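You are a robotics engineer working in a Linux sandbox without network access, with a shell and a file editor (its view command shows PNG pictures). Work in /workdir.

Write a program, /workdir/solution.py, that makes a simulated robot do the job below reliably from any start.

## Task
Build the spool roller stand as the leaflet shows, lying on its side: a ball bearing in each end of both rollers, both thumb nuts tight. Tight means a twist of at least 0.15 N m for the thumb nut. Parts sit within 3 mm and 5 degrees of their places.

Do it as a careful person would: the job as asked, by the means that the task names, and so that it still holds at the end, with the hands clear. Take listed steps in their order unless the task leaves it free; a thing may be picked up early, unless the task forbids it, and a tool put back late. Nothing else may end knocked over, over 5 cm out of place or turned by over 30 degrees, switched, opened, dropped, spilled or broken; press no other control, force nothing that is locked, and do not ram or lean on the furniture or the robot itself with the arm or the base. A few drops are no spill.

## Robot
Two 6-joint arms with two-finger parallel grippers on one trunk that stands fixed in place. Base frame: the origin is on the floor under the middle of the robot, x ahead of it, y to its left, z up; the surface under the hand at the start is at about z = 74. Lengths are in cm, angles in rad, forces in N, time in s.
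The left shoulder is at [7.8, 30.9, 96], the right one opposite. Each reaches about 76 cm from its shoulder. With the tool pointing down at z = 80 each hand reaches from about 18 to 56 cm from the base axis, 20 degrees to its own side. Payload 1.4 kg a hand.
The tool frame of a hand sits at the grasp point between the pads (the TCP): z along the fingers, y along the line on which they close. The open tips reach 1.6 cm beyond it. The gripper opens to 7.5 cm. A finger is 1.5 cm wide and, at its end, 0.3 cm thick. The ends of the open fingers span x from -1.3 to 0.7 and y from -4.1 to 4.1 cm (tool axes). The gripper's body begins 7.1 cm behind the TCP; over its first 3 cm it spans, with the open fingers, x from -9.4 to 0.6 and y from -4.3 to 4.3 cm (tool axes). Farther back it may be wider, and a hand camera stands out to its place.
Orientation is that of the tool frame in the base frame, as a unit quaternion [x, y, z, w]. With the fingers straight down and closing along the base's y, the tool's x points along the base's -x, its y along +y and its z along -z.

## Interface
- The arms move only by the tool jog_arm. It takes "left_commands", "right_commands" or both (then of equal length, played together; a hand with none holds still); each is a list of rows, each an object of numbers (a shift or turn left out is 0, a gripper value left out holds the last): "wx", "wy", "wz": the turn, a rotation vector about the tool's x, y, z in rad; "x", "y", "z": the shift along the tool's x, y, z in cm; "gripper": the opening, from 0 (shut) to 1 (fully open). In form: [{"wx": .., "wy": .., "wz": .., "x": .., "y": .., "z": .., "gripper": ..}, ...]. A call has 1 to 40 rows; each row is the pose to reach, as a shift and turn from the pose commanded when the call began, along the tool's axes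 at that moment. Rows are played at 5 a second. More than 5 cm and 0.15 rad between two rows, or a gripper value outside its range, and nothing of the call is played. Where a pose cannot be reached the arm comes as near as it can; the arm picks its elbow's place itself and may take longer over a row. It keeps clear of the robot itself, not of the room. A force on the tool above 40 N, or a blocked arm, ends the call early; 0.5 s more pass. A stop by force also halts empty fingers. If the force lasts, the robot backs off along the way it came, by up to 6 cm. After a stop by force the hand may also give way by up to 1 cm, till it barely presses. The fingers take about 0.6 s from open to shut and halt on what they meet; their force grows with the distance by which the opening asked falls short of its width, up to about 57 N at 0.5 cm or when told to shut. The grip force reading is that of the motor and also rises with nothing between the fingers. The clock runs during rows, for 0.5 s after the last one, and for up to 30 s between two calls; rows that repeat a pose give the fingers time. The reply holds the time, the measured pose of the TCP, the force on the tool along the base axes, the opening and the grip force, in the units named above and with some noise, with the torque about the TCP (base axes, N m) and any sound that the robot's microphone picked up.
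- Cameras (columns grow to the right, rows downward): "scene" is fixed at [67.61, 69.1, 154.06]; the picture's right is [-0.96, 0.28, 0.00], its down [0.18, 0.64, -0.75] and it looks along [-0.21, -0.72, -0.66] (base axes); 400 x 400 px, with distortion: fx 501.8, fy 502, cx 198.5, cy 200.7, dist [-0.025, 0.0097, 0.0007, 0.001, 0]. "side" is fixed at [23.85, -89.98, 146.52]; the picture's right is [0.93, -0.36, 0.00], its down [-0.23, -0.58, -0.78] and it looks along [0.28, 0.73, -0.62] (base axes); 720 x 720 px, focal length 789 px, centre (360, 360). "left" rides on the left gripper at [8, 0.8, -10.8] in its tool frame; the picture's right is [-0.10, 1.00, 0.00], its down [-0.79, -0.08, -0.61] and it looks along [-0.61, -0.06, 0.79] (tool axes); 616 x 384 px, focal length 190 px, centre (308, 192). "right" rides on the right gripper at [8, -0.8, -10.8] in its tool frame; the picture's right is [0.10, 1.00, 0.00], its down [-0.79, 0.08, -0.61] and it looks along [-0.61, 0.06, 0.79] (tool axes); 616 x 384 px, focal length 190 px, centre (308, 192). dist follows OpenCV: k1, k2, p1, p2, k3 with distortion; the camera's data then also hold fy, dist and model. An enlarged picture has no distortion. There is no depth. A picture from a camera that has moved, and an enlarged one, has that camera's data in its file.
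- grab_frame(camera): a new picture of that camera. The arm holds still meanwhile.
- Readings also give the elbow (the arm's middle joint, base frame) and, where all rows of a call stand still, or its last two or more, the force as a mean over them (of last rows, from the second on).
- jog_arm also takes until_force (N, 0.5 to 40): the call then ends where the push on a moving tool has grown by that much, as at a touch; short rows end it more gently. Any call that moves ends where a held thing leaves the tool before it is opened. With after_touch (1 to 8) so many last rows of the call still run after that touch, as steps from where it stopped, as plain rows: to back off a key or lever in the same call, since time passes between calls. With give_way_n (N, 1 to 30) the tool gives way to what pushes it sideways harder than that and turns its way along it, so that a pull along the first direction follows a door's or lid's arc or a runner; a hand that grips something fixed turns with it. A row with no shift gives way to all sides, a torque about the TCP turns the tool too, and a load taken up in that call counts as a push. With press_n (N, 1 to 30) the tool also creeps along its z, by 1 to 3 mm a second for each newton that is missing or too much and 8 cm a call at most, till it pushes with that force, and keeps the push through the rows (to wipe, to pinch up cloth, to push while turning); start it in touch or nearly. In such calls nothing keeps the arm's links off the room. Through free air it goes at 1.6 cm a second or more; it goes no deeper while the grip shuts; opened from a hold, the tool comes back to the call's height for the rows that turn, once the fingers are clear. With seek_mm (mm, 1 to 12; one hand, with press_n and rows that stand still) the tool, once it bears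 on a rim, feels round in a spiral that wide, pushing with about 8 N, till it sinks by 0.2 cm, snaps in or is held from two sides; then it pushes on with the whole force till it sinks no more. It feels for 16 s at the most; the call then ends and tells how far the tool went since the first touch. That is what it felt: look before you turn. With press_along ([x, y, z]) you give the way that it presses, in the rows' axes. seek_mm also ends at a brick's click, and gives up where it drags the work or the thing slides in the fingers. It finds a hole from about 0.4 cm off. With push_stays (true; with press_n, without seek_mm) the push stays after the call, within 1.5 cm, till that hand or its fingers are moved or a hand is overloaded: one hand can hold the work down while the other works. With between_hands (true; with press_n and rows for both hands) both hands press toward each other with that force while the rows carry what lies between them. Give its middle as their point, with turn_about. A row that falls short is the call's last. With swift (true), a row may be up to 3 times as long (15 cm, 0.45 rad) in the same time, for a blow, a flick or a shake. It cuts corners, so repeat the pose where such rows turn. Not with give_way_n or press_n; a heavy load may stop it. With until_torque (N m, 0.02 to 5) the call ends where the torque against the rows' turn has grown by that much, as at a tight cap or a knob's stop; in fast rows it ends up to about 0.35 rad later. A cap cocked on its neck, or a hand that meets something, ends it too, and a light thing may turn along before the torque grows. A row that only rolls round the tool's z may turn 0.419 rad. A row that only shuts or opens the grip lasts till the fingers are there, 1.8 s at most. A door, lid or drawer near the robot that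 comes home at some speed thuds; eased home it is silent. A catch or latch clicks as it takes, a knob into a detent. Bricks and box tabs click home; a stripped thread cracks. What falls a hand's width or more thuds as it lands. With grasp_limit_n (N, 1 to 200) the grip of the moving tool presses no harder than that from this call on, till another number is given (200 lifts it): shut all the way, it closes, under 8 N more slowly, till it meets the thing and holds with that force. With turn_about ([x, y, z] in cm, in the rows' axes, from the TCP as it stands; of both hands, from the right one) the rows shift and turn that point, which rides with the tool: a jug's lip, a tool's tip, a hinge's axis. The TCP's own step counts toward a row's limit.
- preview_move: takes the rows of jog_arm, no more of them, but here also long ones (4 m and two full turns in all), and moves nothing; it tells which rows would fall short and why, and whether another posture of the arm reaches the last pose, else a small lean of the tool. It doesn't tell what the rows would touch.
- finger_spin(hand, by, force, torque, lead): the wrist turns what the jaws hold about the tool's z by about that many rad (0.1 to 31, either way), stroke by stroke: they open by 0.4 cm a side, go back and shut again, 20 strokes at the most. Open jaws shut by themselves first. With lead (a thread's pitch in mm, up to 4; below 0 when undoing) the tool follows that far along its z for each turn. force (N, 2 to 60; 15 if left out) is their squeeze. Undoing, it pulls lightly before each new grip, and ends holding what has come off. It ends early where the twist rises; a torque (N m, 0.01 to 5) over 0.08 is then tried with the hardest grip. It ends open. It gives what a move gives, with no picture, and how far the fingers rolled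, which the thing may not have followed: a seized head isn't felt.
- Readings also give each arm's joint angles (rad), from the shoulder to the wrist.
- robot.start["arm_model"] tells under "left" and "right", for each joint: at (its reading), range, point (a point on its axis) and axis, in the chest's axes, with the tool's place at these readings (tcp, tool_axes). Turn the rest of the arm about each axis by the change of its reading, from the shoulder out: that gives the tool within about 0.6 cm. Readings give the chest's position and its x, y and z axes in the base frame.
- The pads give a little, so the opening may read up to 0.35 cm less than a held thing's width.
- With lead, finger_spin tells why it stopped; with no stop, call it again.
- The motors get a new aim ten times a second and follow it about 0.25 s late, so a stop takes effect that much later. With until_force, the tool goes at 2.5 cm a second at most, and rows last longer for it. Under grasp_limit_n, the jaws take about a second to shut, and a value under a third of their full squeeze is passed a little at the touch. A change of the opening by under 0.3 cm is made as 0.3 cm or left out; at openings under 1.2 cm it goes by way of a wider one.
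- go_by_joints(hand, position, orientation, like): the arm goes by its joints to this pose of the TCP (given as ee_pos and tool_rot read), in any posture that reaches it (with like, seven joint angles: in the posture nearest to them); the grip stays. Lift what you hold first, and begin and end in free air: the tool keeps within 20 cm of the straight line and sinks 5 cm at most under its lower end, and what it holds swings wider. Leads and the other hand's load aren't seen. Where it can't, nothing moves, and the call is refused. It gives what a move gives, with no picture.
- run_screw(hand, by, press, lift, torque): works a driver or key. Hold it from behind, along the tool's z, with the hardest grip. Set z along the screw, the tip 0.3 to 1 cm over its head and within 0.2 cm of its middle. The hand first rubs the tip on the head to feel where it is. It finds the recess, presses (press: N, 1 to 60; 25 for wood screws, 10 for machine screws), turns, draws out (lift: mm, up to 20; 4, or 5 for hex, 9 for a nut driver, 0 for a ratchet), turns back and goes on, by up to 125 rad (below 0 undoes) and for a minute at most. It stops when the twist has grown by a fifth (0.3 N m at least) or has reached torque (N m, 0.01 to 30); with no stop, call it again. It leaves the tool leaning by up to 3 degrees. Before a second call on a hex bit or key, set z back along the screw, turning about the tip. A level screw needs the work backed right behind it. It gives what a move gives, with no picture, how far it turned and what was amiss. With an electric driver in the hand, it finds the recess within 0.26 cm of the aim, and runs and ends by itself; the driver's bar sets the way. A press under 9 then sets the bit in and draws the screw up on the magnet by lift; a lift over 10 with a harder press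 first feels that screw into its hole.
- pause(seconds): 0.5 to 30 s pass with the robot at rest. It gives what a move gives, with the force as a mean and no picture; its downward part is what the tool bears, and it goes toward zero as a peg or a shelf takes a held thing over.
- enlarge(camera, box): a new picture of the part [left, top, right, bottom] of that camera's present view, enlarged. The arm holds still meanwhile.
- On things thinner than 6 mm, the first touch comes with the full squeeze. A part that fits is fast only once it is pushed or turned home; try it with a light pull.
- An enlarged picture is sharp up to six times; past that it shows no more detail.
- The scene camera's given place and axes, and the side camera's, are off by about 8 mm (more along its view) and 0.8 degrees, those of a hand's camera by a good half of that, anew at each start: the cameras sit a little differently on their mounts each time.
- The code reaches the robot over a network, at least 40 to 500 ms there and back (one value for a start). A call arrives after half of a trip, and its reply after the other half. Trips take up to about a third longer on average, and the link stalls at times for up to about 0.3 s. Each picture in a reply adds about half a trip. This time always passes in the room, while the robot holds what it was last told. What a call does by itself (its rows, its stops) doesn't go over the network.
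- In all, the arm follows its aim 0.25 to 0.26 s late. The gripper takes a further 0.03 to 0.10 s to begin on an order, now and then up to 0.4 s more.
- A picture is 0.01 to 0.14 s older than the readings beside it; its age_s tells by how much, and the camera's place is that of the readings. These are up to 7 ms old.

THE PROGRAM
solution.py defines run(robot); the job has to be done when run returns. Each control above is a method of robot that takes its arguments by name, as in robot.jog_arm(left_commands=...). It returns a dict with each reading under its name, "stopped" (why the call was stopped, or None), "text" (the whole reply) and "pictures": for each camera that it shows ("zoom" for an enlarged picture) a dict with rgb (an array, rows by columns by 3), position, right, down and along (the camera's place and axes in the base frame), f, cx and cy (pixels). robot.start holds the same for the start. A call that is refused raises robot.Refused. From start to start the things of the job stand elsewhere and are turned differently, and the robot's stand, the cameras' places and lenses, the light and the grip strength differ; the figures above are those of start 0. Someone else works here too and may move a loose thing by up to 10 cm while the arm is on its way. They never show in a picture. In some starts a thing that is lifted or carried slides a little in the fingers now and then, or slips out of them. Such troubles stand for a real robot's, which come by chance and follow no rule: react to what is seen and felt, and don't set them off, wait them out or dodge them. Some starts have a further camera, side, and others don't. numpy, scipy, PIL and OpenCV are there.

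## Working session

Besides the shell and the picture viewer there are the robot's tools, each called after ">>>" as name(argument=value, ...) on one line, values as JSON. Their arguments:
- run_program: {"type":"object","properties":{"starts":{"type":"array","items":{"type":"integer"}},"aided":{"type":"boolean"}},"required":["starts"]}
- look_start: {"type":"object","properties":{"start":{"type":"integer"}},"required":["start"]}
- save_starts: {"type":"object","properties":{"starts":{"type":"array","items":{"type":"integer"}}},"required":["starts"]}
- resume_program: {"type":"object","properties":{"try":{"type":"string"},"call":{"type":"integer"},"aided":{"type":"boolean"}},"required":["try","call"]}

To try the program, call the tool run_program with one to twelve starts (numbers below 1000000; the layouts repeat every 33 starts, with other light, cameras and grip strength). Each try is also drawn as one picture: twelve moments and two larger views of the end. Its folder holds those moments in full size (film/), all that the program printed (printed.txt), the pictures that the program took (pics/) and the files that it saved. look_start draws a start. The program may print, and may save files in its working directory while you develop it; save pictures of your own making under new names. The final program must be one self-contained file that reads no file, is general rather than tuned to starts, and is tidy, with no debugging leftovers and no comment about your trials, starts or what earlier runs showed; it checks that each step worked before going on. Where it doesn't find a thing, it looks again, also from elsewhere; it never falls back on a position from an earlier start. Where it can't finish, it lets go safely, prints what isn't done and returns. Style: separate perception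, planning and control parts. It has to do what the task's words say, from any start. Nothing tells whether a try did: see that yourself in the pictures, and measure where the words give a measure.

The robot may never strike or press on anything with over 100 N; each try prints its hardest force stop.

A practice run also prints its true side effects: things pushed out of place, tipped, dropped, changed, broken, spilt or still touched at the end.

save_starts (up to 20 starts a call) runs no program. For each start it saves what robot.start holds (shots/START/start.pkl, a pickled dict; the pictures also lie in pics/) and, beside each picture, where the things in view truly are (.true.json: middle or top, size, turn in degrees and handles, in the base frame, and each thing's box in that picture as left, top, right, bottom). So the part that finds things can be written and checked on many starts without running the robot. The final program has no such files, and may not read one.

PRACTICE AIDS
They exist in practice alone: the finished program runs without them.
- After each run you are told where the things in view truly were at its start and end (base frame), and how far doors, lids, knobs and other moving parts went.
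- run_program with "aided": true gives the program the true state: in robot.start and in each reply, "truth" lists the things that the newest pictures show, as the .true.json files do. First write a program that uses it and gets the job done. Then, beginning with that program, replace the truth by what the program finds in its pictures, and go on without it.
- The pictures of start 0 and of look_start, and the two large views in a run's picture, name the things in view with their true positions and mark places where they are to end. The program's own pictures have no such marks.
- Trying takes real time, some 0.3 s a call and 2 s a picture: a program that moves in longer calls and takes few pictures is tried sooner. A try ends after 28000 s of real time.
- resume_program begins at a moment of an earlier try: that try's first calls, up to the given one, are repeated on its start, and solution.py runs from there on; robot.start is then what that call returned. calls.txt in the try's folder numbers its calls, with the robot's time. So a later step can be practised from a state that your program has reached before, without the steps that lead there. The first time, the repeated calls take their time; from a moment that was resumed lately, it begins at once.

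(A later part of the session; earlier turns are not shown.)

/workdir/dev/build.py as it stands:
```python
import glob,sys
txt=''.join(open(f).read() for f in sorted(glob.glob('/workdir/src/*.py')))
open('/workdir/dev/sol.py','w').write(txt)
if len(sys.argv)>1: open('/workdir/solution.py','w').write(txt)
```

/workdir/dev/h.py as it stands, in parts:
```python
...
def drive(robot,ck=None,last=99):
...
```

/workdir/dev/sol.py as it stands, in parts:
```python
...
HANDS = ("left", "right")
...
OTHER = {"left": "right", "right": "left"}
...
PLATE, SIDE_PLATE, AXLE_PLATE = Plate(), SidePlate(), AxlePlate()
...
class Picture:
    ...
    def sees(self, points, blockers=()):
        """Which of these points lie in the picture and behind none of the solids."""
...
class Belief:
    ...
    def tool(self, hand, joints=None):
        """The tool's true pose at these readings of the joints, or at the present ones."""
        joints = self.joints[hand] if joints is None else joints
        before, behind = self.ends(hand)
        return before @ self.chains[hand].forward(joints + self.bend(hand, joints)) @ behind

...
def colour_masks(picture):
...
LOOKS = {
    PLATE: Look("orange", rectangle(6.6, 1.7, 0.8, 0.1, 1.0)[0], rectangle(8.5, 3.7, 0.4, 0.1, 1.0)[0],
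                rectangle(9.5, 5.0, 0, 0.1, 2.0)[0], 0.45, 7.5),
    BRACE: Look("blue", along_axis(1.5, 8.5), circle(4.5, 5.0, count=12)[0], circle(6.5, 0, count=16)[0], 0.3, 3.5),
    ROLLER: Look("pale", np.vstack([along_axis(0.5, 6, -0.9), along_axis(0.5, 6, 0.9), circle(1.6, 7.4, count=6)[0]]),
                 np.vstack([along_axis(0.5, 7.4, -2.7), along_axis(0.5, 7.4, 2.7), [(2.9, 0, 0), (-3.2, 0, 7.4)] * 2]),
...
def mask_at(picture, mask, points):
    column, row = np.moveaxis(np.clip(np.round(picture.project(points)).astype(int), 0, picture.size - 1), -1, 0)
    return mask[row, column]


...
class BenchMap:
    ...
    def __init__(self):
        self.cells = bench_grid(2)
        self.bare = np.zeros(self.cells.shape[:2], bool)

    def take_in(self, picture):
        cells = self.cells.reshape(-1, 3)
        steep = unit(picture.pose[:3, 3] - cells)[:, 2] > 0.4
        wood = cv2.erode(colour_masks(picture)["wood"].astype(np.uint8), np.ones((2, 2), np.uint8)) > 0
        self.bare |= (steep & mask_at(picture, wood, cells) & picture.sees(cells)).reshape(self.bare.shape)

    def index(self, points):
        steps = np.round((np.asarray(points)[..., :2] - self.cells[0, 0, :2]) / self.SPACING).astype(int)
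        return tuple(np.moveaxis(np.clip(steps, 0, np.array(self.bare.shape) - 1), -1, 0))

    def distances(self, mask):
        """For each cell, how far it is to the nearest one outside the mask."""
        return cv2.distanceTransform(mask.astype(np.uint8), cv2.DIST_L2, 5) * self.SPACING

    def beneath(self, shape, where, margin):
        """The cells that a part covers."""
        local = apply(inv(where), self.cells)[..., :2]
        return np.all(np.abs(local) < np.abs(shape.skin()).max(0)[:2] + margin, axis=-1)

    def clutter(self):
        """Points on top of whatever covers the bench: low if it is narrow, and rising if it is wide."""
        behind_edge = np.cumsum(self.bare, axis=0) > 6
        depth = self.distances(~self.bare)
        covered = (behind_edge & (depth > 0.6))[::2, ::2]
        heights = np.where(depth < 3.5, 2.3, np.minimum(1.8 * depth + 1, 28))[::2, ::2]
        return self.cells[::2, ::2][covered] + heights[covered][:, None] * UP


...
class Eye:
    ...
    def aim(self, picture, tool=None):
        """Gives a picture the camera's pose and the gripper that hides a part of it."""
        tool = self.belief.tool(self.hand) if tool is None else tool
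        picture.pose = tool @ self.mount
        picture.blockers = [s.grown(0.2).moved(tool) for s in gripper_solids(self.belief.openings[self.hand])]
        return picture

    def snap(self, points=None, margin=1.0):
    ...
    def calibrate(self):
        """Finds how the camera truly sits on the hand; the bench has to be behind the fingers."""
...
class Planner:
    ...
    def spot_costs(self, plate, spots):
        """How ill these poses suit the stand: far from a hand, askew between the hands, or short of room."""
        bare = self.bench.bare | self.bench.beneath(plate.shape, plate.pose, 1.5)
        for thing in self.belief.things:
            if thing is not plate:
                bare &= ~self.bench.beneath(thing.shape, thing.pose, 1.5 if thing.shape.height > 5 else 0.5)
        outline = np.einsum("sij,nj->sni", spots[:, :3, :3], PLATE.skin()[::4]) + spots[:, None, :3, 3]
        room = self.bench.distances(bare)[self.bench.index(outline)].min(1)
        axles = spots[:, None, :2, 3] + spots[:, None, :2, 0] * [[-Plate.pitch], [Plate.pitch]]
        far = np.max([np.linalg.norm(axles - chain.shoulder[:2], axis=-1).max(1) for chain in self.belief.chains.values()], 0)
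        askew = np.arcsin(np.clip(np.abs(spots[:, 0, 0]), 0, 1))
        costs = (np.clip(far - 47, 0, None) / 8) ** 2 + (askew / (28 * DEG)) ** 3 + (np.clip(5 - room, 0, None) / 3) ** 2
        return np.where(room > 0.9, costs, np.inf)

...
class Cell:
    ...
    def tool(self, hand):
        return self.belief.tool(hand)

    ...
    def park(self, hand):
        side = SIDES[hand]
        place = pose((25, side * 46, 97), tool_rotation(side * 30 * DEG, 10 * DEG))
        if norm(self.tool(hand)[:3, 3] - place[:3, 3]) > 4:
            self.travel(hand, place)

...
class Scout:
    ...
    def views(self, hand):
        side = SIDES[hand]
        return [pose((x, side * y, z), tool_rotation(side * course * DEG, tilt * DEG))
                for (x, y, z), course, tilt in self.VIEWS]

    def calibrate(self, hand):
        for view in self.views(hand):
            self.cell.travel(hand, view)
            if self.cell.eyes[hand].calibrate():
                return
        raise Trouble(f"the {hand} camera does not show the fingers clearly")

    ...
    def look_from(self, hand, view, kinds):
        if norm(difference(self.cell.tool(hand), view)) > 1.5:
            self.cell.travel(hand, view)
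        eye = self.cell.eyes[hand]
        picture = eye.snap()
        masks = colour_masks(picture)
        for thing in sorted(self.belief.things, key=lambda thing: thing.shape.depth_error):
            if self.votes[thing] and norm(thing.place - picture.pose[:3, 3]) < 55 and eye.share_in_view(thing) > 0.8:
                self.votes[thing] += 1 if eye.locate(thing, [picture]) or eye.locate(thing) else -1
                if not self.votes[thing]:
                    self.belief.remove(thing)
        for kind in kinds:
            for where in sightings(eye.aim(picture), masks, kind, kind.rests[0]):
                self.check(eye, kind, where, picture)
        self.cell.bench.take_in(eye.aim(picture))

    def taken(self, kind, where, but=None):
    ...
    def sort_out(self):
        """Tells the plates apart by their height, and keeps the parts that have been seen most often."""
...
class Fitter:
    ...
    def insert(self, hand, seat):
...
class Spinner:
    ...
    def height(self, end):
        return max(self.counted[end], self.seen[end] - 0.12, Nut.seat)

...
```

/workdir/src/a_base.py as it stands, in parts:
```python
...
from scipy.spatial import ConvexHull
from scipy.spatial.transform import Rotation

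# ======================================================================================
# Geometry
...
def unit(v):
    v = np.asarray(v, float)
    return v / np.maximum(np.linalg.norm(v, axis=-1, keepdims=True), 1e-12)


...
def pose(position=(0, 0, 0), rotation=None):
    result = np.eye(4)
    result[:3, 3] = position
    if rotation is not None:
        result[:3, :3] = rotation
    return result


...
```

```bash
        level = (inv(self.belief.stand.pose @ seat.pose) @ start @ self.belief.loads[hand].pose)[2, 3]
        self.cell.slide(hand, shifted(start, UP * (last - level)), step, shifted(start, UP * (first - level)))

    def sinks_to(self, hand, seat, rise):
        """Whether the part has got down to this height over its seat; a look decides if the readings cannot."""
        if self.offset(hand, seat)[2] - rise > 0.12:
            self.belief.arm_pushed(hand)
            self.measure(hand, seat, 0.1)
        return self.offset(hand, seat)[2] - rise < 0.4

    def insert(self, hand, seat):
        self.approach(hand, seat)
        for _ in range(4):
            self.line_up(hand, seat)
            start, level = self.cell.tool(hand), self.offset(hand, seat)[2]
            inside = max(seat.entry - 0.75, seat.release)
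            self.lower(hand, seat, start, level, inside, 0.14)
            level = inside
            if self.sinks_to(hand, seat, inside):
                if inside - seat.release > 2:
                    self.lower(hand, seat, start, level, seat.release + 1.2, 0.5)
                    level = seat.release + 1.2
                if level > seat.release:
                    self.lower(hand, seat, start, level, seat.release, 0.14)
                    level = seat.release
                self.belief.arm_pushed(hand)
                self.measure(hand, seat, 0.1)
                if self.offset(hand, seat)[2] < seat.release + seat.slack:
                    return
            self.lower(hand, seat, start, level, seat.entry + 1.3, 0.4)
            self.measure(hand, seat, 0.2)
        raise Trouble(f"the {seat.shape.name} does not go in")
''')
sub('src/e_eye.py','''    def load_close_up(self):
        load = self.belief.loads[self.hand]
        return self.snap(apply(self.belief.tool(self.hand) @ load.pose, load.shape.skin()), 1.0)

    def locate_load(self, doubt, pictures=None):
        """Measures how the part sits in the fingers; doubt is given in the tool's axes."""
        load = self.belief.loads[self.hand]
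        pictures = [self.aim(picture) for picture in pictures or [self.load_close_up()]]
        tool = self.belief.tool(self.hand)
''','''    def locate_load(self, doubt, picture=None):
        """Measures how the part sits in the fingers; doubt is given in the tool's axes."""
        load, tool = self.belief.loads[self.hand], self.belief.tool(self.hand)
        picture = self.aim(picture or self.snap(apply(tool @ load.pose, load.shape.skin()), 1.2))
''')
sub('src/e_eye.py',"fit = find_shape(load.shape, pictures, tool @ load.pose","fit = find_shape(load.shape, [picture], tool @ load.pose")
open('src/k_nuts.py','w').write('''

# ======================================================================================
# The job: the thumb nuts
# ======================================================================================

class Spinner:
    """Starts the thumb nuts, runs them down and tightens them, stroke by stroke."""
    OPENING = 2 * Nut.radius + 1.1
    TILTS, LONGEST = np.arange(0, 41, 10) * DEG, 160 * DEG
    NEARLY_HOME = 0.085           # from this height over its seat on, a nut could take the stand along
    TIGHT = 0.16                  # the twist that both hands have to feel, in N m

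    def __init__(self, cell, fitter):
        self.cell, self.belief, self.planner, self.fitter = cell, cell.belief, cell.planner, fitter
        self.counted, self.seen = {}, {}       # each nut's height, by its turns and by its looks

    def axle(self, end, height):
        return apply(self.belief.stand.pose, (end * Plate.pitch, 0, height))

    def height(self, end):
        return max(self.counted[end], self.seen[end] - 0.12, Nut.seat)

    def nut_pose(self, end):
        return pose((end * Plate.pitch, 0, max(self.seen[end], Nut.seat)))

    def fetch(self, seat, end):
        """Takes up the nut, with the hand and the tilt, that leave the longest first stroke."""
        plans = []
        for hand, tilt in itertools.product(HANDS, self.TILTS):
            stroke_cost, _ = self.planner.sweep(hand, self.axle(end, Nut.start), [tilt], self.LONGEST)
            holds = [hold for hold in HOLDS[NUT] if abs(tilt_of(hold.tool) - tilt) < DEG]
            for nut in self.belief.all(NUT) if np.isfinite(stroke_cost) else []:
                cost, _, hold = self.planner.transfer(nut, seat.goal(self.belief.stand), seat.rises, holds, [hand])
                plans.append((cost + stroke_cost, hand, nut, hold))
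        cost, hand, nut, hold = min(plans, key=lambda plan: plan[0], default=(np.inf, None, None, None))
        if np.isinf(cost):
            raise Trouble("no hand can bring a thumb nut to the stand")
        self.fitter.pick(hand, nut, hold)
        return hand

    def start(self, end):
        """Puts a nut on the axle and gives it its first stroke."""
        seat = seated(NUT, end, Nut.seat, Nut.start - Nut.seat)
        hand = self.fitter.holder_of(NUT) or self.fetch(seat, end)
        load, stand = self.belief.loads[hand], self.belief.stand
        _, sweep = self.planner.sweep(hand, self.axle(end, Nut.start), [tilt_of(inv(load.pose))], self.LONGEST)
        if sweep is None:
            raise Trouble("the thumb nut cannot be turned as it is held")
        turn = sweep.first - course_of(stand.pose @ inv(load.pose))
        seat = replace(seat, pose=seat.pose @ pose(rotation=rot_z(turn)))
        self.fitter.approach(hand, seat)
        self.fitter.line_up(hand, seat)
        start = shifted(self.cell.tool(hand), UP * (seat.release - self.fitter.offset(hand, seat)[2]))
        self.counted[end] = self.seen[end] = Nut.start
        self.stroke(hand, end, start, apply(start, load.pose[:3, 3]), sweep.span, 0.6, 0.13)
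        self.look(hand, end)

    def stroke(self, hand, end, start, centre, angle, press, step):
        """Presses the nut in the fingers, turns it and lets it go; gives the twist at the end of the turn."""
        cell, arm = self.cell, self.cell.arms[hand]
        low, advance = shifted(start, -UP * press), Nut.lead * angle / (2 * np.pi)
        cell.slide(hand, low, 0.2)
        path, last = self.planner.arc(hand, low, centre, angle, step, advance)
        whole = arm.follow(path, arm.lag)
        twist = (arm.twist - float(arm.reply[OTHER[hand] + "_moment"][2])) / 2
        self.counted[end] -= advance
        self.seen[end] -= advance
        if whole and press > 0.2:
            cell.slide(hand, shifted(last, UP * press), 0.3, last)
        self.belief.loads[hand] = None
        arm.grip(self.OPENING, 3)
        self.belief.stand.shape = self.belief.stand.shape.plus(NUT, self.nut_pose(end))
        cell.rise(hand, 0.9)
        self.belief.arm_pushed(hand)
        return twist

    def look(self, hand, end):
        """Finds the stand after a stroke, and how far the nut has got."""
        eye, stand = self.cell.eyes[hand], self.belief.stand
        self.belief.loosen(stand, 0.2, 0.05)
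        picture = eye.close_up(stand)
        self.cell.locate(hand, stand, 0, 0, [picture])
        step = eye.part_on_stand(NUT, self.nut_pose(end), picture)
        if step is None:
            raise Trouble("the thumb nut is not on its axle")
        self.seen[end] += 0.3 * (self.nut_pose(end)[2, 3] + step[2] - self.seen[end])

    def take_hold(self, end, sweep):
        """Closes the fingers on the nut at the beginning of a stroke; gives the tool's pose and the nut's middle."""
        cell, hand, stand = self.cell, sweep.hand, self.belief.stand
        above = nut_tool(self.axle(end, self.height(end) + 0.9), sweep.first, sweep.tilt)
        if norm(cell.tool(hand)[:2, 3] - above[:2, 3]) > 3 or abs(tilt_of(cell.tool(hand)) - sweep.tilt) > 6 * DEG:
            cell.travel(hand, shifted(above, UP), self.OPENING)
        else:
            centre = self.axle(end, 0)
            angle = wrap(sweep.first - course_of(cell.tool(hand)) - sweep.span / 2) + sweep.span / 2
            start = nut_tool(self.axle(end, self.height(end) + 0.9), sweep.first - angle, sweep.tilt)
            cell.arms[hand].follow(self.planner.arc(hand, start, centre, -angle, 0.135)[0], cell.arms[hand].lag)
        cell.locate(hand, stand, 0.05, 0.01)
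        cell.nudge(hand, nut_tool(self.axle(end, self.height(end)), sweep.first, sweep.tilt), gain=0.6)
        start = cell.tool(hand)
        cell.shut(hand, 2 * Nut.radius, NUT.name)
        across = start[:3, 1]
        centre = self.axle(end, self.height(end) + 0.9)
        return start, centre + across * ((start[:3, 3] - centre) @ across)

    def run_down(self, end):
        """Brings a nut to just above its seat, with long strokes of one hand."""
        if end not in self.counted:
            self.start(end)
        place = self.axle(end, self.height(end))
        _, sweep = min((self.planner.sweep(hand, place, self.TILTS, self.LONGEST) for hand in HANDS), key=lambda plan: plan[0])
        if sweep is None:
            raise Trouble("no hand can turn the thumb nut")
        self.cell.park(OTHER[sweep.hand])
        for _ in range(40):
            angle = min(sweep.span, 2 * np.pi * (self.height(end) - Nut.seat - self.NEARLY_HOME) / Nut.lead)
            if angle < 40 * DEG:
                return
            self.stroke(sweep.hand, end, *self.take_hold(end, sweep), angle, 0.6 if self.height(end) > Nut.start - 0.15 else 0.2, 0.13)
            self.look(sweep.hand, end)
        raise Trouble("the thumb nut does not run down")

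    def tighten(self, end):
        """One hand steadies the stand while the other turns the nut till the fingers slip on it."""
        cell, stand = self.cell, self.belief.stand
        _, hold, sweep = self.planner.teamwork(stand.pose, end)
        if sweep is None:
            raise Trouble("the hands cannot work on the stand together")
        hand, helper = sweep.hand, OTHER[sweep.hand]
        cell.park(hand)
        cell.reach_for(helper, stand, hold, 3.5)
        cell.shut(helper, hold.width, SIDE_PLATE.name)
        self.belief.arm_pushed(helper)
        self.belief.loosen(stand, 0.2, 0.02)
        firm = 0
        for _ in range(24):
            twist = self.stroke(hand, end, *self.take_hold(end, sweep), sweep.span, 0.15, 0.05)
            self.look(hand, end)
            firm = firm + 1 if twist > self.TIGHT else 0
            if firm == 2:
                cell.park(hand)
                cell.withdraw(helper)
                return
        raise Trouble("the thumb nut does not get tight")
''')
sub('src/f_plan.py','''@dataclass
class Hold:''','''def course_of(tool):
    return float(np.arctan2(-tool[0, 1], tool[1, 1]))


def tilt_of(tool):
    return float(np.arctan2(-tool[2, 0], -tool[2, 2]))


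@dataclass
class Hold:''')
open('src/l_job.py','w').write('''

# ======================================================================================
# The job: the steps of the leaflet
# ======================================================================================

class Job:
    TRIES = 6

    def __init__(self, robot):
        self.cell = Cell(robot)
        self.belief = self.cell.belief
        self.scout, self.fitter = Scout(self.cell), Fitter(self.cell)
        self.spinner = Spinner(self.cell, self.fitter)

    def steps(self):
        yield "finding the parts", self.scout.survey
        yield "setting out the axle plate", self.fitter.settle_plate
        for seat in SEATS:
            yield f"fitting a {seat.shape.name}", functools.partial(self.fitter.fit, seat)
        for end in ENDS:
            yield "running down a thumb nut", functools.partial(self.spinner.run_down, end)
        for end in ENDS:
            yield "tightening a thumb nut", functools.partial(self.spinner.tighten, end)

    def attempt(self, step):
        for tries_left in reversed(range(self.TRIES)):
            try:
                return step()
            except Trouble as trouble:
                if not tries_left:
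                    raise
                self.recover(trouble)

    def recover(self, trouble):
        for hand in HANDS:
            self.cell.withdraw(hand)
        if isinstance(trouble, Missing) and not isinstance(trouble.thing.shape, AxlePlate):
            self.belief.remove(trouble.thing)
            self.scout.search(trouble.thing.shape, trouble.thing.place)
        if isinstance(trouble, Dropped):
            self.scout.search(trouble.shape, trouble.place)
''')
sub('src/a_base.py','import itertools\n','import functools\nimport itertools\n')
E
python3 dev/build.py; python3 - <<'E'
import sys; sys.path.insert(0,'dev')
from sol import *
T=pose((0,0,0),tool_rotation(0.7,0.3)); print(course_of(T),tilt_of(T))
E
cat >> dev/h.py <<'E'
MM=np.array([10,10,10,57.3,57.3,57.3])
def patch(cls,name,after=None,before=None):
    f=getattr(cls,name)
    def g(self,*a,**k):
        if before: before(self,*a,**k)
        r=f(self,*a,**k)
        if after: after(self,r,*a,**k)
        return r
    setattr(cls,name,g)
def rd(cell,h): r=cell.arms[h].reply; return f"F{r[h+'_force']} w{r[h+'_width']}"
def instrument():
    F,C,N=S.Fitter,S.Cell,S.Spinner; n=lambda:f"[{G['rob'].n}]"
    patch(F,'pick',before=lambda s,h,t,hold:print(f"  pick {n()} {t.shape.name} {h} at {t.place} tilt {S.tilt_of(t.pose@hold.tool)/S.DEG:.0f} course {S.course_of(t.pose@hold.tool)/S.DEG:.0f} cost {hold.cost:.1f}"))
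    patch(C,'reach_for',after=lambda s,r,h,t,hold,rise:print('   pick miss',S.difference(t.pose@hold.tool,s.tool(h))*MM,rd(s,h)))
    patch(F,'pick',after=lambda s,r,h,t,hold:print('   in hand',S.difference(S.inv(hold.tool),s.belief.loads[h].pose)*MM,rd(s.cell,h)))
    patch(F,'measure',after=lambda s,r,h,seat,*a:print('   offset',n(),s.offset(h,seat)*MM))
    patch(F,'lower',after=lambda s,r,h,seat,st,a,b,step:print(f'   lowered {b:.2f}',s.offset(h,seat)*MM,rd(s.cell,h)))
    patch(F,'set_down',before=lambda s,h,goal:print('  set down',goal[:3,3],S.heading(goal)/S.DEG))
    patch(S.Eye,'part_on_stand',after=lambda s,r,shape,*a:print('   on stand',shape.name,None if r is None else r*MM))
    def stroke(s,r,h,end,start,centre,angle,*a):
        t=[t for t in getattr(G['rob'],'tr',[]) if 'nut' in t['name'] and t['centre'][2]>80]; t=min(t,key=lambda t:S.norm(t['centre']-s.axle(end,9)),default=None)
        print(f"   stroke {n()} {h} {angle/S.DEG:.0f} tilt {S.tilt_of(start)/S.DEG:.0f} twist {r:.2f} counted {s.counted[end]:.2f} seen {s.seen[end]:.2f}",t and (t['foot_top_z'],t['yaw']),s.belief.stand.place[:2],'%.0f'%(S.heading(s.belief.stand.pose)/S.DEG))
    patch(N,'stroke',after=stroke)
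    def rec(s,tr_):
        print('  TROUBLE',n(),repr(tr_))
        try: cv2.imwrite(f"f/{G['k']:03d}_trouble.jpg",G['rob'].grab_frame(camera='scene')['pictures']['scene']['rgb'][...,::-1])
        except Exception as e: print(e)
    patch(S.Job,'recover',before=rec)
def drive(robot,ck=None,last=99):
    with logged():
        os.makedirs('f',exist_ok=True); rob=wrap_robot(robot); instrument()
        job,first=load(ck) if ck else (S.Job(rob),0)
        for k,(name,step) in enumerate(job.steps()):
            if not first<=k<=last: continue
            save((job,k),f'{k:02d}'); print('STEP',k,name)
            job.attempt(step)
            if k==0: report(job.belief,robot.start.get('truth'),job.scout.votes)
        for h in S.HANDS: job.cell.park(h)
        save((job,last+1),'end'); print('DONE')
E
cat > solution.py <<'E'
import sys; sys.path.insert(0,'/workdir/dev')
import h as H
def run(robot):
    H.G.update(save='bad',dump='bad')
    H.drive(robot)
E
cat > dev/t13.py <<'E'
from lay import *
import h as H, time,glob
from sol import *
ims=[]
for st in (1,2,3,4,5,7,19,21,22):
    cell,scout=H.load(f'runs/025_start{st}/ck_survey.pkl'); b=cell.belief; pl=cell.planner; t0=time.time()
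    sp=pl.work_spots(b.stand); t1=time.time()
    c=pl.spot_costs(b.stand,np.array([b.stand.pose]+sp)); tr=pl.transfer(b.stand,sp[0],(0,2)) if sp else None
    print(st,c,[(*s[:2,3].tolist(),round(heading(s)/DEG)) for s in sp[:2]],tr and (round(tr[0],1),tr[1],round(tilt_of(tr[2].tool)/DEG)),'%.1f %.1f'%(t1-t0,time.time()-t1))
    im=cv2.resize((cell.bench.bare[::-1,::-1]*120+60).astype(np.uint8),None,fx=2,fy=2,interpolation=0); im=np.dstack([im]*3)
    f=lambda p:(int((80-p[1])*4),int((88-p[0])*4))
    for t in b.things:
        for q in apply(t.pose,t.shape.skin()): cv2.circle(im,f(q),0,(255,0,0))
    if sp: cv2.polylines(im,[np.array([f(apply(sp[0],(x,y,0))) for x,y in((7.5,2.5),(7.5,-2.5),(-7.5,-2.5),(-7.5,2.5))])],True,(0,0,255))
    ims.append(im[:,60:-60])
cv2.imwrite('view/x.png',np.vstack([np.hstack(ims[i:i+3]) for i in(0,3,6)]))
E
python3 dev/t13.py
```

```text
0.7 0.3
1 [21.84  0.48  0.65  0.69  1.09  1.11  1.48] [(36.0, -3.0, 90), (33.0, -2.0, 105)] (np.float64(0.1), 'right', 10) 0.3 0.3
2 [51.2   0.42  0.73  0.77  0.92  0.94  0.98] [(35.0, -8.0, 90), (38.0, -8.0, 90)] (np.float64(0.0), 'left', 10) 0.4 0.5
3 [5.17 0.25 0.48 0.63 0.82 0.88 1.02] [(33.0, -3.0, 90), (36.0, -3.0, 90)] (np.float64(0.2), 'left', 20) 0.4 0.4
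4 [3.4  1.26 1.36 1.52 1.58 1.8  1.9 ] [(49.0, 0.0, 90), (33.0, -9.0, 112)] (np.float64(0.1), 'right', 15) 0.2 0.4
5 [9.34 1.73 1.95 2.18 2.6  2.72 3.23] [(46.0, 0.0, 82), (45.0, -3.0, 82)] (np.float64(0.1), 'right', 10) 0.3 0.3
7 [2.16 0.02 0.03 0.09 0.38 0.38 0.58] [(33.0, -3.0, 82), (33.0, 0.0, 90)] (np.float64(0.0), 'right', 10) 0.4 0.3
19 [10.71  0.03  0.05  0.11  0.28  0.39  0.49] [(34.0, -1.0, 90), (34.0, -4.0, 90)] (np.float64(0.5), 'right', 25) 0.4 0.4
21 [20.69  1.78  1.79  1.96  2.32  2.44  2.88] [(35.0, 0.0, 90), (35.0, -3.0, 90)] (np.float64(0.3), 'left', 20) 0.2 0.3
22 [14.05  0.39  0.7   1.36  1.41  1.48  1.51] [(37.0, 4.0, 90), (37.0, 7.0, 90)] (np.float64(1.6), 'left', 35) 0.3 0.5
```

View /workdir/view/x.png

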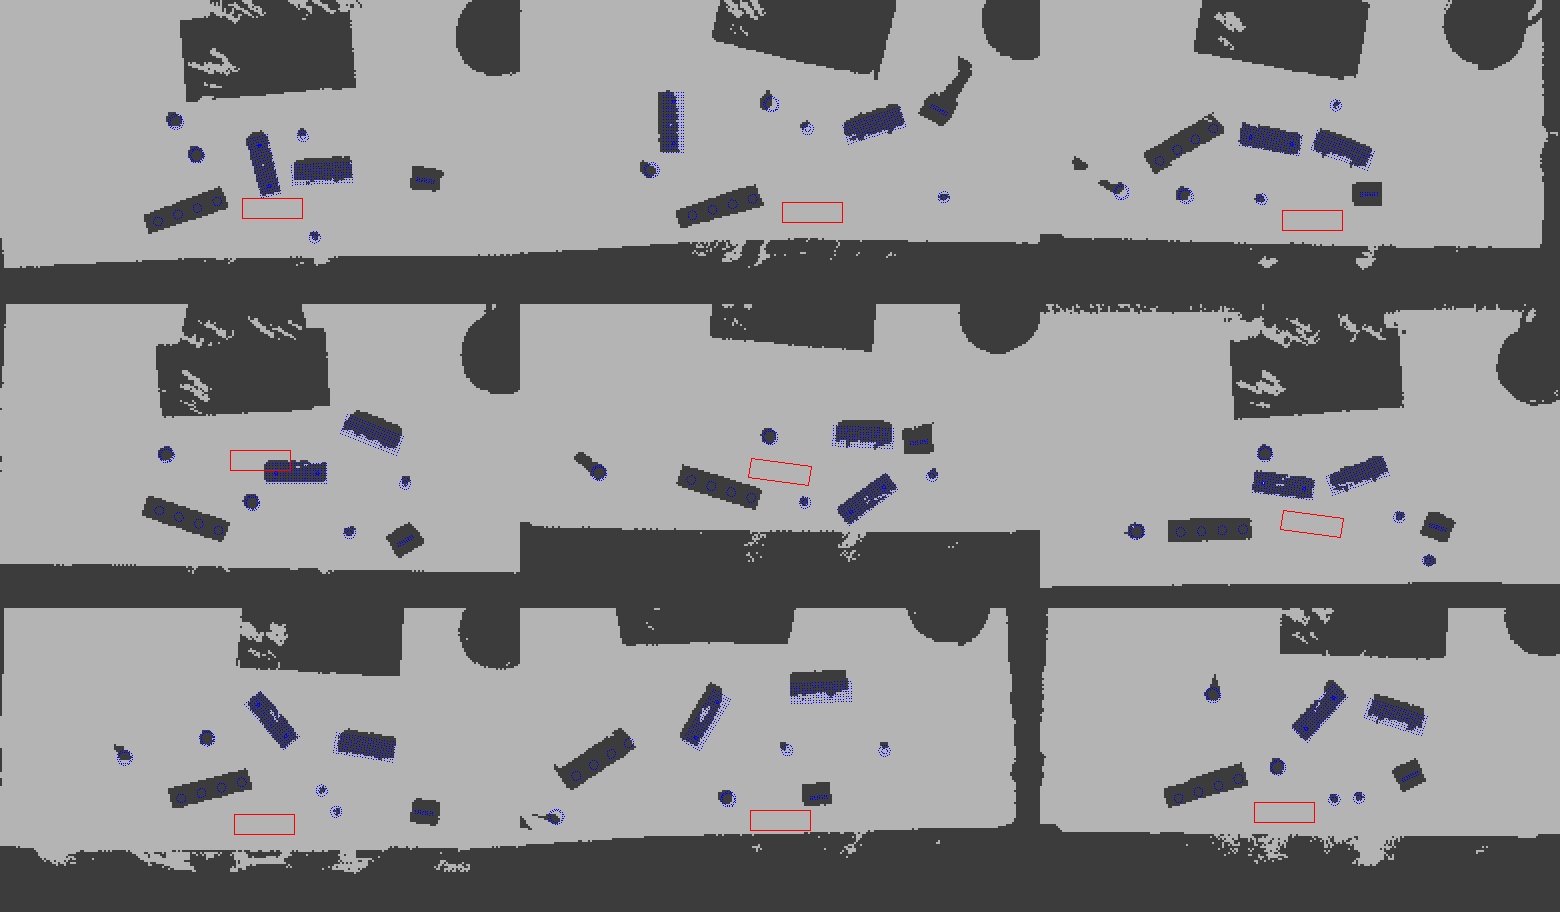

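```bash
cd /workdir && cat > dev/ed.py <<'E'
def sub(path,a,b,n=1):
    path=path if '/' in path else [f for f in __import__('glob').glob('/workdir/src/*.py') if f.split('/')[-1].startswith(path)][0]
    s=open(path).read(); assert s.count(a)>=1,(path,a); open(path,'w').write(s.replace(a,b) if n==0 else s.replace(a,b,n))
def between(path,a,b,new):
    """replaces from the start of a up to (not including) b; b None = to the end"""
    path=path if '/' in path else [f for f in __import__('glob').glob('/workdir/src/*.py') if f.split('/')[-1].startswith(path)][0]
    s=open(path).read(); i=s.index(a); j=len(s) if b is None else s.index(b,i+1); open(path,'w').write(s[:i]+new+s[j:])
E
python3 - <<'E'
import sys; sys.path.insert(0,'dev')
from ed import *
between('e_','''        self.bare = np.zeros(self.cells.shape[:2], bool)''','''    def index(self''','''        self.bare = np.zeros(self.cells.shape[:2], bool)
        self.inland = np.zeros(self.cells.shape[:2])          # how far each cell lies behind the near edge

    def draw(self, pictures):
        cells = self.cells.reshape(-1, 3)
        for picture in pictures:
            steep = unit(picture.pose[:3, 3] - cells)[:, 2] > 0.4
            wood = cv2.erode(colour_masks(picture)["wood"].astype(np.uint8), np.ones((2, 2), np.uint8)) > 0
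            self.bare |= (steep & mask_at(picture, wood, cells) & picture.sees(cells)).reshape(self.bare.shape)
        x, y = self.cells[..., 0], self.cells[..., 1]
        stretches = self.distances(self.bare) > 1.2
        columns = stretches.any(0) & (np.abs(y[0]) < 50)
        slope, offset = siegelslopes(x[stretches.argmax(0), 0][columns] - 1.2, y[0, columns])
        self.inland = x - offset - slope * y
        self.bare &= self.inland > 0

''')
sub('e_','''        behind_edge = np.cumsum(self.bare, axis=0) > 6
        depth = self.distances(~self.bare)
        covered = (behind_edge & (depth > 0.6))[::2, ::2]
''','''        depth = self.distances(~self.bare)
        covered = ((self.inland > 2) & (np.cumsum(self.bare, axis=0) > 0) & (depth > 0.6))[::2, ::2]
''')
sub('a_','from scipy.spatial.transform import Rotation\n','from scipy.spatial.transform import Rotation\nfrom scipy.stats import siegelslopes\n')
sub('f_',"        bare = self.bench.bare | self.bench.beneath(plate.shape, plate.pose, 1.5)\n","        bare = (self.bench.bare | self.bench.beneath(plate.shape, plate.pose, 1.0)) & (self.bench.inland > 1.5)\n")
sub('i_','''        for hand in HANDS:
            self.cell.park(OTHER[hand])
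            self.calibrate(hand)
            for view in self.views(hand):
                self.look_from(hand, view, LOOKS)
        self.sort_out()
''','''        shots = []
        for hand in HANDS:
            self.cell.park(OTHER[hand])
            self.calibrate(hand)
            shots += [(hand, self.look_from(hand, view, LOOKS), self.belief.joints[hand]) for view in self.views(hand)]
        self.sort_out()
        self.cell.bench.draw([self.cell.eyes[hand].aim(picture, self.belief.tool(hand, joints))
                              for hand, picture, joints in shots])
''')
sub('i_',"        self.cell.bench.take_in(eye.aim(picture))\n","        return picture\n")
E
python3 dev/build.py; python3 -c "
import sys; sys.path.insert(0,'dev'); import h"
```

```text
(no output)
```

>>> run_program(starts=[0,1,6,7,21,28], aided=true)

```text
start 0: the program ran to its end; ended at 726 s after 410 calls; force stops 0; side effects: sr cheek is still touched; picture: runs/026_start0/film.png
truly, at the start (base frame, cm): axle plate middle [65.6, 0.0, 79.0], turned -108.0 degrees; ball bearing middle [43.6, 20.1, 75.9], turned -89.0 degrees; flanged roller middle [54.1, 12.5, 77.7], turned -86.0 degrees; ball bearing middle [43.8, 9.7, 75.9], turned -89.0 degrees; ball bearing middle [43.7, 14.9, 75.9], turned -89.0 degrees; flanged roller middle [57.4, 19.4, 77.7], turned 95.0 degrees; ball bearing middle [43.9, 4.5, 75.9], turned -89.0 degrees; cross brace middle [37.6, -35.3, 79.0], turned -110.0 degrees; side plate middle [53.7, -29.2, 75.6], turned -95.0 degrees; thumb nut middle [33.9, -12.6, 74.7], turned 112.0 degrees; thumb nut middle [60.2, -56.3, 74.7], turned -28.0 degrees; brace holder middle [37.6, -35.3, 74.6], turned -110.0 degrees; plate rest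 middle [53.7, -29.2, 74.6], turned -95.0 degrees; peg board middle [43.7, 12.3, 75.1], turned -89.0 degrees
truly, at the end (base frame, cm): axle plate middle [36.4, 0.3, 79.0], turned -93.0 degrees; ball bearing middle [36.1, -4.9, 75.3], turned -123.0 degrees; flanged roller middle [36.2, -4.9, 78.7], turned -112.0 degrees; ball bearing middle [36.1, -4.9, 82.1], turned -72.0 degrees; ball bearing middle [36.6, 5.5, 75.3], turned -164.0 degrees; flanged roller middle [36.6, 5.5, 78.7], turned 39.0 degrees; ball bearing middle [36.6, 5.5, 82.1], turned -107.0 degrees; cross brace middle [36.4, 0.4, 78.6], turned -93.0 degrees; side plate middle [36.4, 0.3, 83.3], turned -92.0 degrees; thumb nut middle [33.9, -12.6, 74.7], turned 112.0 degrees; thumb nut middle [60.2, -56.3, 74.7], turned -28.0 degrees; peg board middle [44.0, 12.1, 75.1], turned -90.0 degrees; plate rest middle [53.7, -29.2, 74.6], turned -95.0 degrees; brace holder middle [37.7, -35.3, 74.6], turned -110.0 degrees
py", line 1728, in locate
    raise Missing(thing)
sol.Missing: the axle plate is not where it was

start 1: the program ran to its end; ended at 668 s after 395 calls; force stops 0; side effects: sr cheek is still touched; picture: runs/026_start1/film.png
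truly, at the start (base frame, cm): axle plate middle [45.8, -1.2, 79.0], turned 13.0 degrees; ball bearing middle [32.3, 25.4, 75.9], turned -72.0 degrees; flanged roller middle [48.7, 15.5, 77.7], turned -127.0 degrees; ball bearing middle [35.5, 15.5, 75.9], turned -72.0 degrees; ball bearing middle [33.9, 20.5, 75.9], turned -72.0 degrees; flanged roller middle [57.1, 20.7, 77.7], turned -55.0 degrees; ball bearing middle [37.1, 10.6, 75.9], turned -72.0 degrees; cross brace middle [41.7, -41.1, 79.0], turned -100.0 degrees; side plate middle [43.8, -15.6, 75.6], turned -88.0 degrees; thumb nut middle [53.2, -10.9, 74.7], turned -5.0 degrees; thumb nut middle [27.9, -13.6, 74.7], turned 0.0 degrees; peg board middle [34.7, 18.0, 75.1], turned -72.0 degrees; plate rest middle [43.8, -15.6, 74.6], turned -88.0 degrees; brace holder middle [41.7, -41.1, 74.6], turned -100.0 degrees
truly, at the end (base frame, cm): axle plate middle [35.1, -2.5, 79.0], turned 83.0 degrees; ball bearing middle [34.5, -7.7, 82.1], turned -100.0 degrees; flanged roller middle [34.5, -7.7, 78.7], turned -154.0 degrees; ball bearing middle [35.8, 2.7, 75.3], turned -93.0 degrees; ball bearing middle [35.8, 2.6, 82.1], turned -97.0 degrees; flanged roller middle [35.8, 2.6, 78.7], turned -115.0 degrees; ball bearing middle [34.5, -7.7, 75.3], turned -87.0 degrees; cross brace middle [35.1, -2.5, 78.6], turned -97.0 degrees; side plate middle [35.1, -2.4, 83.0], turned -97.0 degrees; thumb nut middle [53.2, -10.9, 74.7], turned -5.0 degrees; thumb nut middle [27.9, -13.6, 74.7], turned 0.0 degrees; plate rest middle [43.8, -15.6, 74.6], turned -88.0 degrees; peg board middle [35.0, 17.9, 75.1], turned -72.0 degrees; leaflet middle [72.7, -3.0, 87.3], turned -87.0 degrees; brace holder middle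 [41.8, -41.2, 74.6], turned -100.0 degrees
py", line 1728, in locate
    raise Missing(thing)
sol.Missing: the axle plate is not where it was

start 6: the program ran to its end; ended at 344 s after 148 calls; force stops 0; side effects: none; picture: runs/026_start6/film.png
truly, at the start (base frame, cm): axle plate middle [55.8, 4.4, 79.0], turned -8.0 degrees; ball bearing middle [30.0, 30.3, 75.9], turned -85.0 degrees; flanged roller middle [56.6, 16.5, 77.7], turned -83.0 degrees; ball bearing middle [30.9, 19.9, 75.9], turned -85.0 degrees; ball bearing middle [30.4, 25.1, 75.9], turned -85.0 degrees; flanged roller middle [39.1, 28.0, 77.7], turned 159.0 degrees; ball bearing middle [31.4, 14.7, 75.9], turned -85.0 degrees; cross brace middle [43.7, -37.1, 79.0], turned -58.0 degrees; side plate middle [55.3, -22.8, 75.6], turned -74.0 degrees; thumb nut middle [48.1, -7.2, 74.7], turned -32.0 degrees; thumb nut middle [30.5, 2.2, 74.7], turned 5.0 degrees; peg board middle [30.7, 22.5, 75.1], turned -85.0 degrees; brace holder middle [43.7, -37.1, 74.6], turned -58.0 degrees; plate rest middle [55.3, -22.8, 74.6], turned -74.0 degrees
truly, at the end (base frame, cm): axle plate middle [39.6, -0.4, 79.0], turned -95.0 degrees; ball bearing middle [30.0, 30.2, 75.9], turned -84.0 degrees; flanged roller middle [56.6, 16.5, 77.7], turned -83.0 degrees; ball bearing middle [40.1, 4.8, 75.3], turned 174.0 degrees; ball bearing middle [30.6, 25.0, 75.9], turned -84.0 degrees; flanged roller middle [39.1, 28.0, 77.7], turned 159.0 degrees; ball bearing middle [39.2, -5.6, 75.3], turned -57.0 degrees; cross brace middle [43.7, -37.1, 79.0], turned -58.0 degrees; side plate middle [55.3, -22.8, 75.6], turned -74.0 degrees; thumb nut middle [48.1, -7.2, 74.7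], turned -32.0 degrees; thumb nut middle [30.5, 2.2, 74.7], turned 5.0 degrees; brace holder middle [43.7, -37.1, 74.6], turned -58.0 degrees; plate rest middle [55.3, -22.8, 74.6], turned -74.0 degrees; peg board middle [30.8, 22.4, 75.1], turned -84.0 degrees
aise Trouble(f"a {shape.name} is nowhere to be seen")
sol.Trouble: a bearing is nowhere to be seen

start 7: the program ran to its end; ended at 814 s after 457 calls; force stops 0; side effects: sr cheek is still touched; picture: runs/026_start7/film.png
truly, at the start (base frame, cm): axle plate middle [42.7, 3.6, 79.0], turned -98.0 degrees; ball bearing middle [31.5, 29.5, 75.9], turned -88.0 degrees; flanged roller middle [50.8, 8.2, 77.7], turned -83.0 degrees; ball bearing middle [31.8, 19.1, 75.9], turned -88.0 degrees; ball bearing middle [31.7, 24.3, 75.9], turned -88.0 degrees; flanged roller middle [31.7, 40.4, 77.7], turned 83.0 degrees; ball bearing middle [32.0, 13.9, 75.9], turned -88.0 degrees; cross brace middle [31.9, -34.5, 79.0], turned -110.0 degrees; side plate middle [45.1, -14.9, 75.6], turned -71.0 degrees; thumb nut middle [23.7, -32.1, 74.7], turned -74.0 degrees; thumb nut middle [34.6, -25.0, 74.7], turned -133.0 degrees; peg board middle [31.7, 21.7, 75.1], turned -88.0 degrees; plate rest middle [45.1, -14.9, 74.6], turned -71.0 degrees; brace holder middle [31.9, -34.5, 74.6], turned -110.0 degrees
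truly, at the end (base frame, cm): axle plate middle [33.3, -0.9, 79.0], turned -97.0 degrees; ball bearing middle [32.6, -6.0, 82.1], turned -137.0 degrees; flanged roller middle [33.9, 4.3, 78.7], turned -124.0 degrees; ball bearing middle [33.9, 4.3, 75.3], turned -167.0 degrees; ball bearing middle [33.9, 4.3, 82.1], turned -117.0 degrees; flanged roller middle [32.6, -6.0, 78.7], turned 7.0 degrees; ball bearing middle [32.6, -6.0, 75.3], turned -53.0 degrees; cross brace middle [33.3, -0.9, 78.6], turned -97.0 degrees; side plate middle [33.2, -0.9, 82.9], turned -97.0 degrees; thumb nut middle [23.7, -32.1, 74.7], turned -74.0 degrees; thumb nut middle [34.6, -25.0, 74.7], turned -133.0 degrees; plate rest middle [45.1, -14.9, 74.6], turned -71.0 degrees; peg board middle [31.9, 21.7, 75.1], turned -88.0 degrees; brace holder middle [32.1, -34.6, 74.6], turned -110.0 degrees; leaflet middle [70.0, -4.7, 87.3], turned -86.0 degrees
py", line 1728, in locate
    raise Missing(thing)
sol.Missing: the axle plate is not where it was

start 21: the program ran to its end; ended at 508 s after 296 calls; force stops 0; side effects: none; picture: runs/026_start21/film.png
truly, at the start (base frame, cm): axle plate middle [60.9, 16.1, 79.0], turned -33.0 degrees; ball bearing middle [47.9, 49.1, 75.9], turned -60.0 degrees; flanged roller middle [41.0, 11.2, 77.7], turned -141.0 degrees; ball bearing middle [53.2, 40.1, 75.9], turned -60.0 degrees; ball bearing middle [50.6, 44.6, 75.9], turned -60.0 degrees; flanged roller middle [37.9, 54.4, 77.7], turned 162.0 degrees; ball bearing middle [55.8, 35.7, 75.9], turned -60.0 degrees; cross brace middle [40.9, -11.1, 79.0], turned -86.0 degrees; side plate middle [67.0, -12.7, 75.6], turned -89.0 degrees; thumb nut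 middle [52.8, -3.6, 74.7], turned -65.0 degrees; thumb nut middle [52.0, -27.8, 74.7], turned -97.0 degrees; brace holder middle [40.9, -11.1, 74.6], turned -86.0 degrees; peg board middle [51.9, 42.4, 75.1], turned -60.0 degrees
truly, at the end (base frame, cm): axle plate middle [46.6, -1.4, 79.0], turned -84.0 degrees; ball bearing middle [47.1, -6.5, 82.8], turned -134.0 degrees; flanged roller middle [47.2, -6.5, 78.7], turned -134.0 degrees; ball bearing middle [47.2, -6.5, 75.3], turned -117.0 degrees; ball bearing middle [46.1, 3.8, 75.3], turned -109.0 degrees; flanged roller middle [46.2, 3.8, 78.7], turned 98.0 degrees; ball bearing middle [47.2, -6.5, 82.1], turned -114.0 degrees; cross brace middle [46.7, -1.4, 78.6], turned -84.0 degrees; side plate middle [67.0, -12.7, 75.6], turned -89.0 degrees; thumb nut middle [52.8, -3.6, 74.7], turned -65.0 degrees; thumb nut middle [52.0, -27.8, 74.7], turned -97.0 degrees; brace holder middle [41.1, -11.0, 74.6], turned -86.0 degrees; plate rest middle [67.0, -12.7, 74.6], turned -89.0 degrees
py", line 1728, in locate
    raise Missing(thing)
sol.Missing: the axle plate is not where it was

start 28: the program ran to its end; ended at 1404 s after 690 calls; force stops 5, the hardest at 40 N; side effects: none; picture: runs/026_start28/film.png
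truly, at the start (base frame, cm): axle plate middle [50.4, -14.8, 79.0], turned -165.0 degrees; ball bearing middle [39.8, 35.9, 75.9], turned -84.0 degrees; flanged roller middle [45.0, 11.5, 77.7], turned 68.0 degrees; ball bearing middle [41.0, 25.5, 75.9], turned -84.0 degrees; ball bearing middle [40.4, 30.7, 75.9], turned -84.0 degrees; flanged roller middle [50.0, 38.8, 77.7], turned -122.0 degrees; ball bearing middle [41.5, 20.4, 75.9], turned -84.0 degrees; cross brace middle [56.2, -32.4, 79.0], turned -87.0 degrees; side plate middle [63.0, -16.0, 75.6], turned -90.0 degrees; thumb nut middle [67.8, -27.7, 74.7], turned 26.0 degrees; thumb nut middle [56.0, 14.5, 74.7], turned 10.0 degrees; peg board middle [40.7, 28.1, 75.1], turned -84.0 degrees; brace holder middle [56.2, -32.4, 74.6], turned -87.0 degrees
truly, at the end (base frame, cm): axle plate middle [58.0, -6.6, 79.0], turned 29.0 degrees; ball bearing middle [62.5, -4.0, 75.3], turned -2.0 degrees; flanged roller middle [62.5, -4.0, 78.7], turned 175.0 degrees; ball bearing middle [53.4, -9.1, 75.3], turned 0.0 degrees; ball bearing middle [62.5, -4.0, 82.1], turned -35.0 degrees; flanged roller middle [53.4, -9.2, 78.7], turned -78.0 degrees; ball bearing middle [53.4, -9.1, 82.1], turned 12.0 degrees; cross brace middle [58.0, -6.5, 78.6], turned 30.0 degrees; side plate middle [58.0, -6.6, 82.9], turned 30.0 degrees; thumb nut middle [53.4, -9.1, 84.1], turned 46.0 degrees; thumb nut middle [62.5, -4.0, 84.1], turned 155.0 degrees; plate rest middle [63.0, -16.0, 74.6], turned -90.0 degrees; brace holder middle [56.7, -32.4, 74.6], turned -87.0 degrees; leaflet middle [82.6, 0.4, 87.3], turned -97.0 degrees; peg board middle [41.3, 28.1, 75.1], turned -85.0 degrees
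hands cannot work on the stand together")
sol.Trouble: the hands cannot work on the stand together
```

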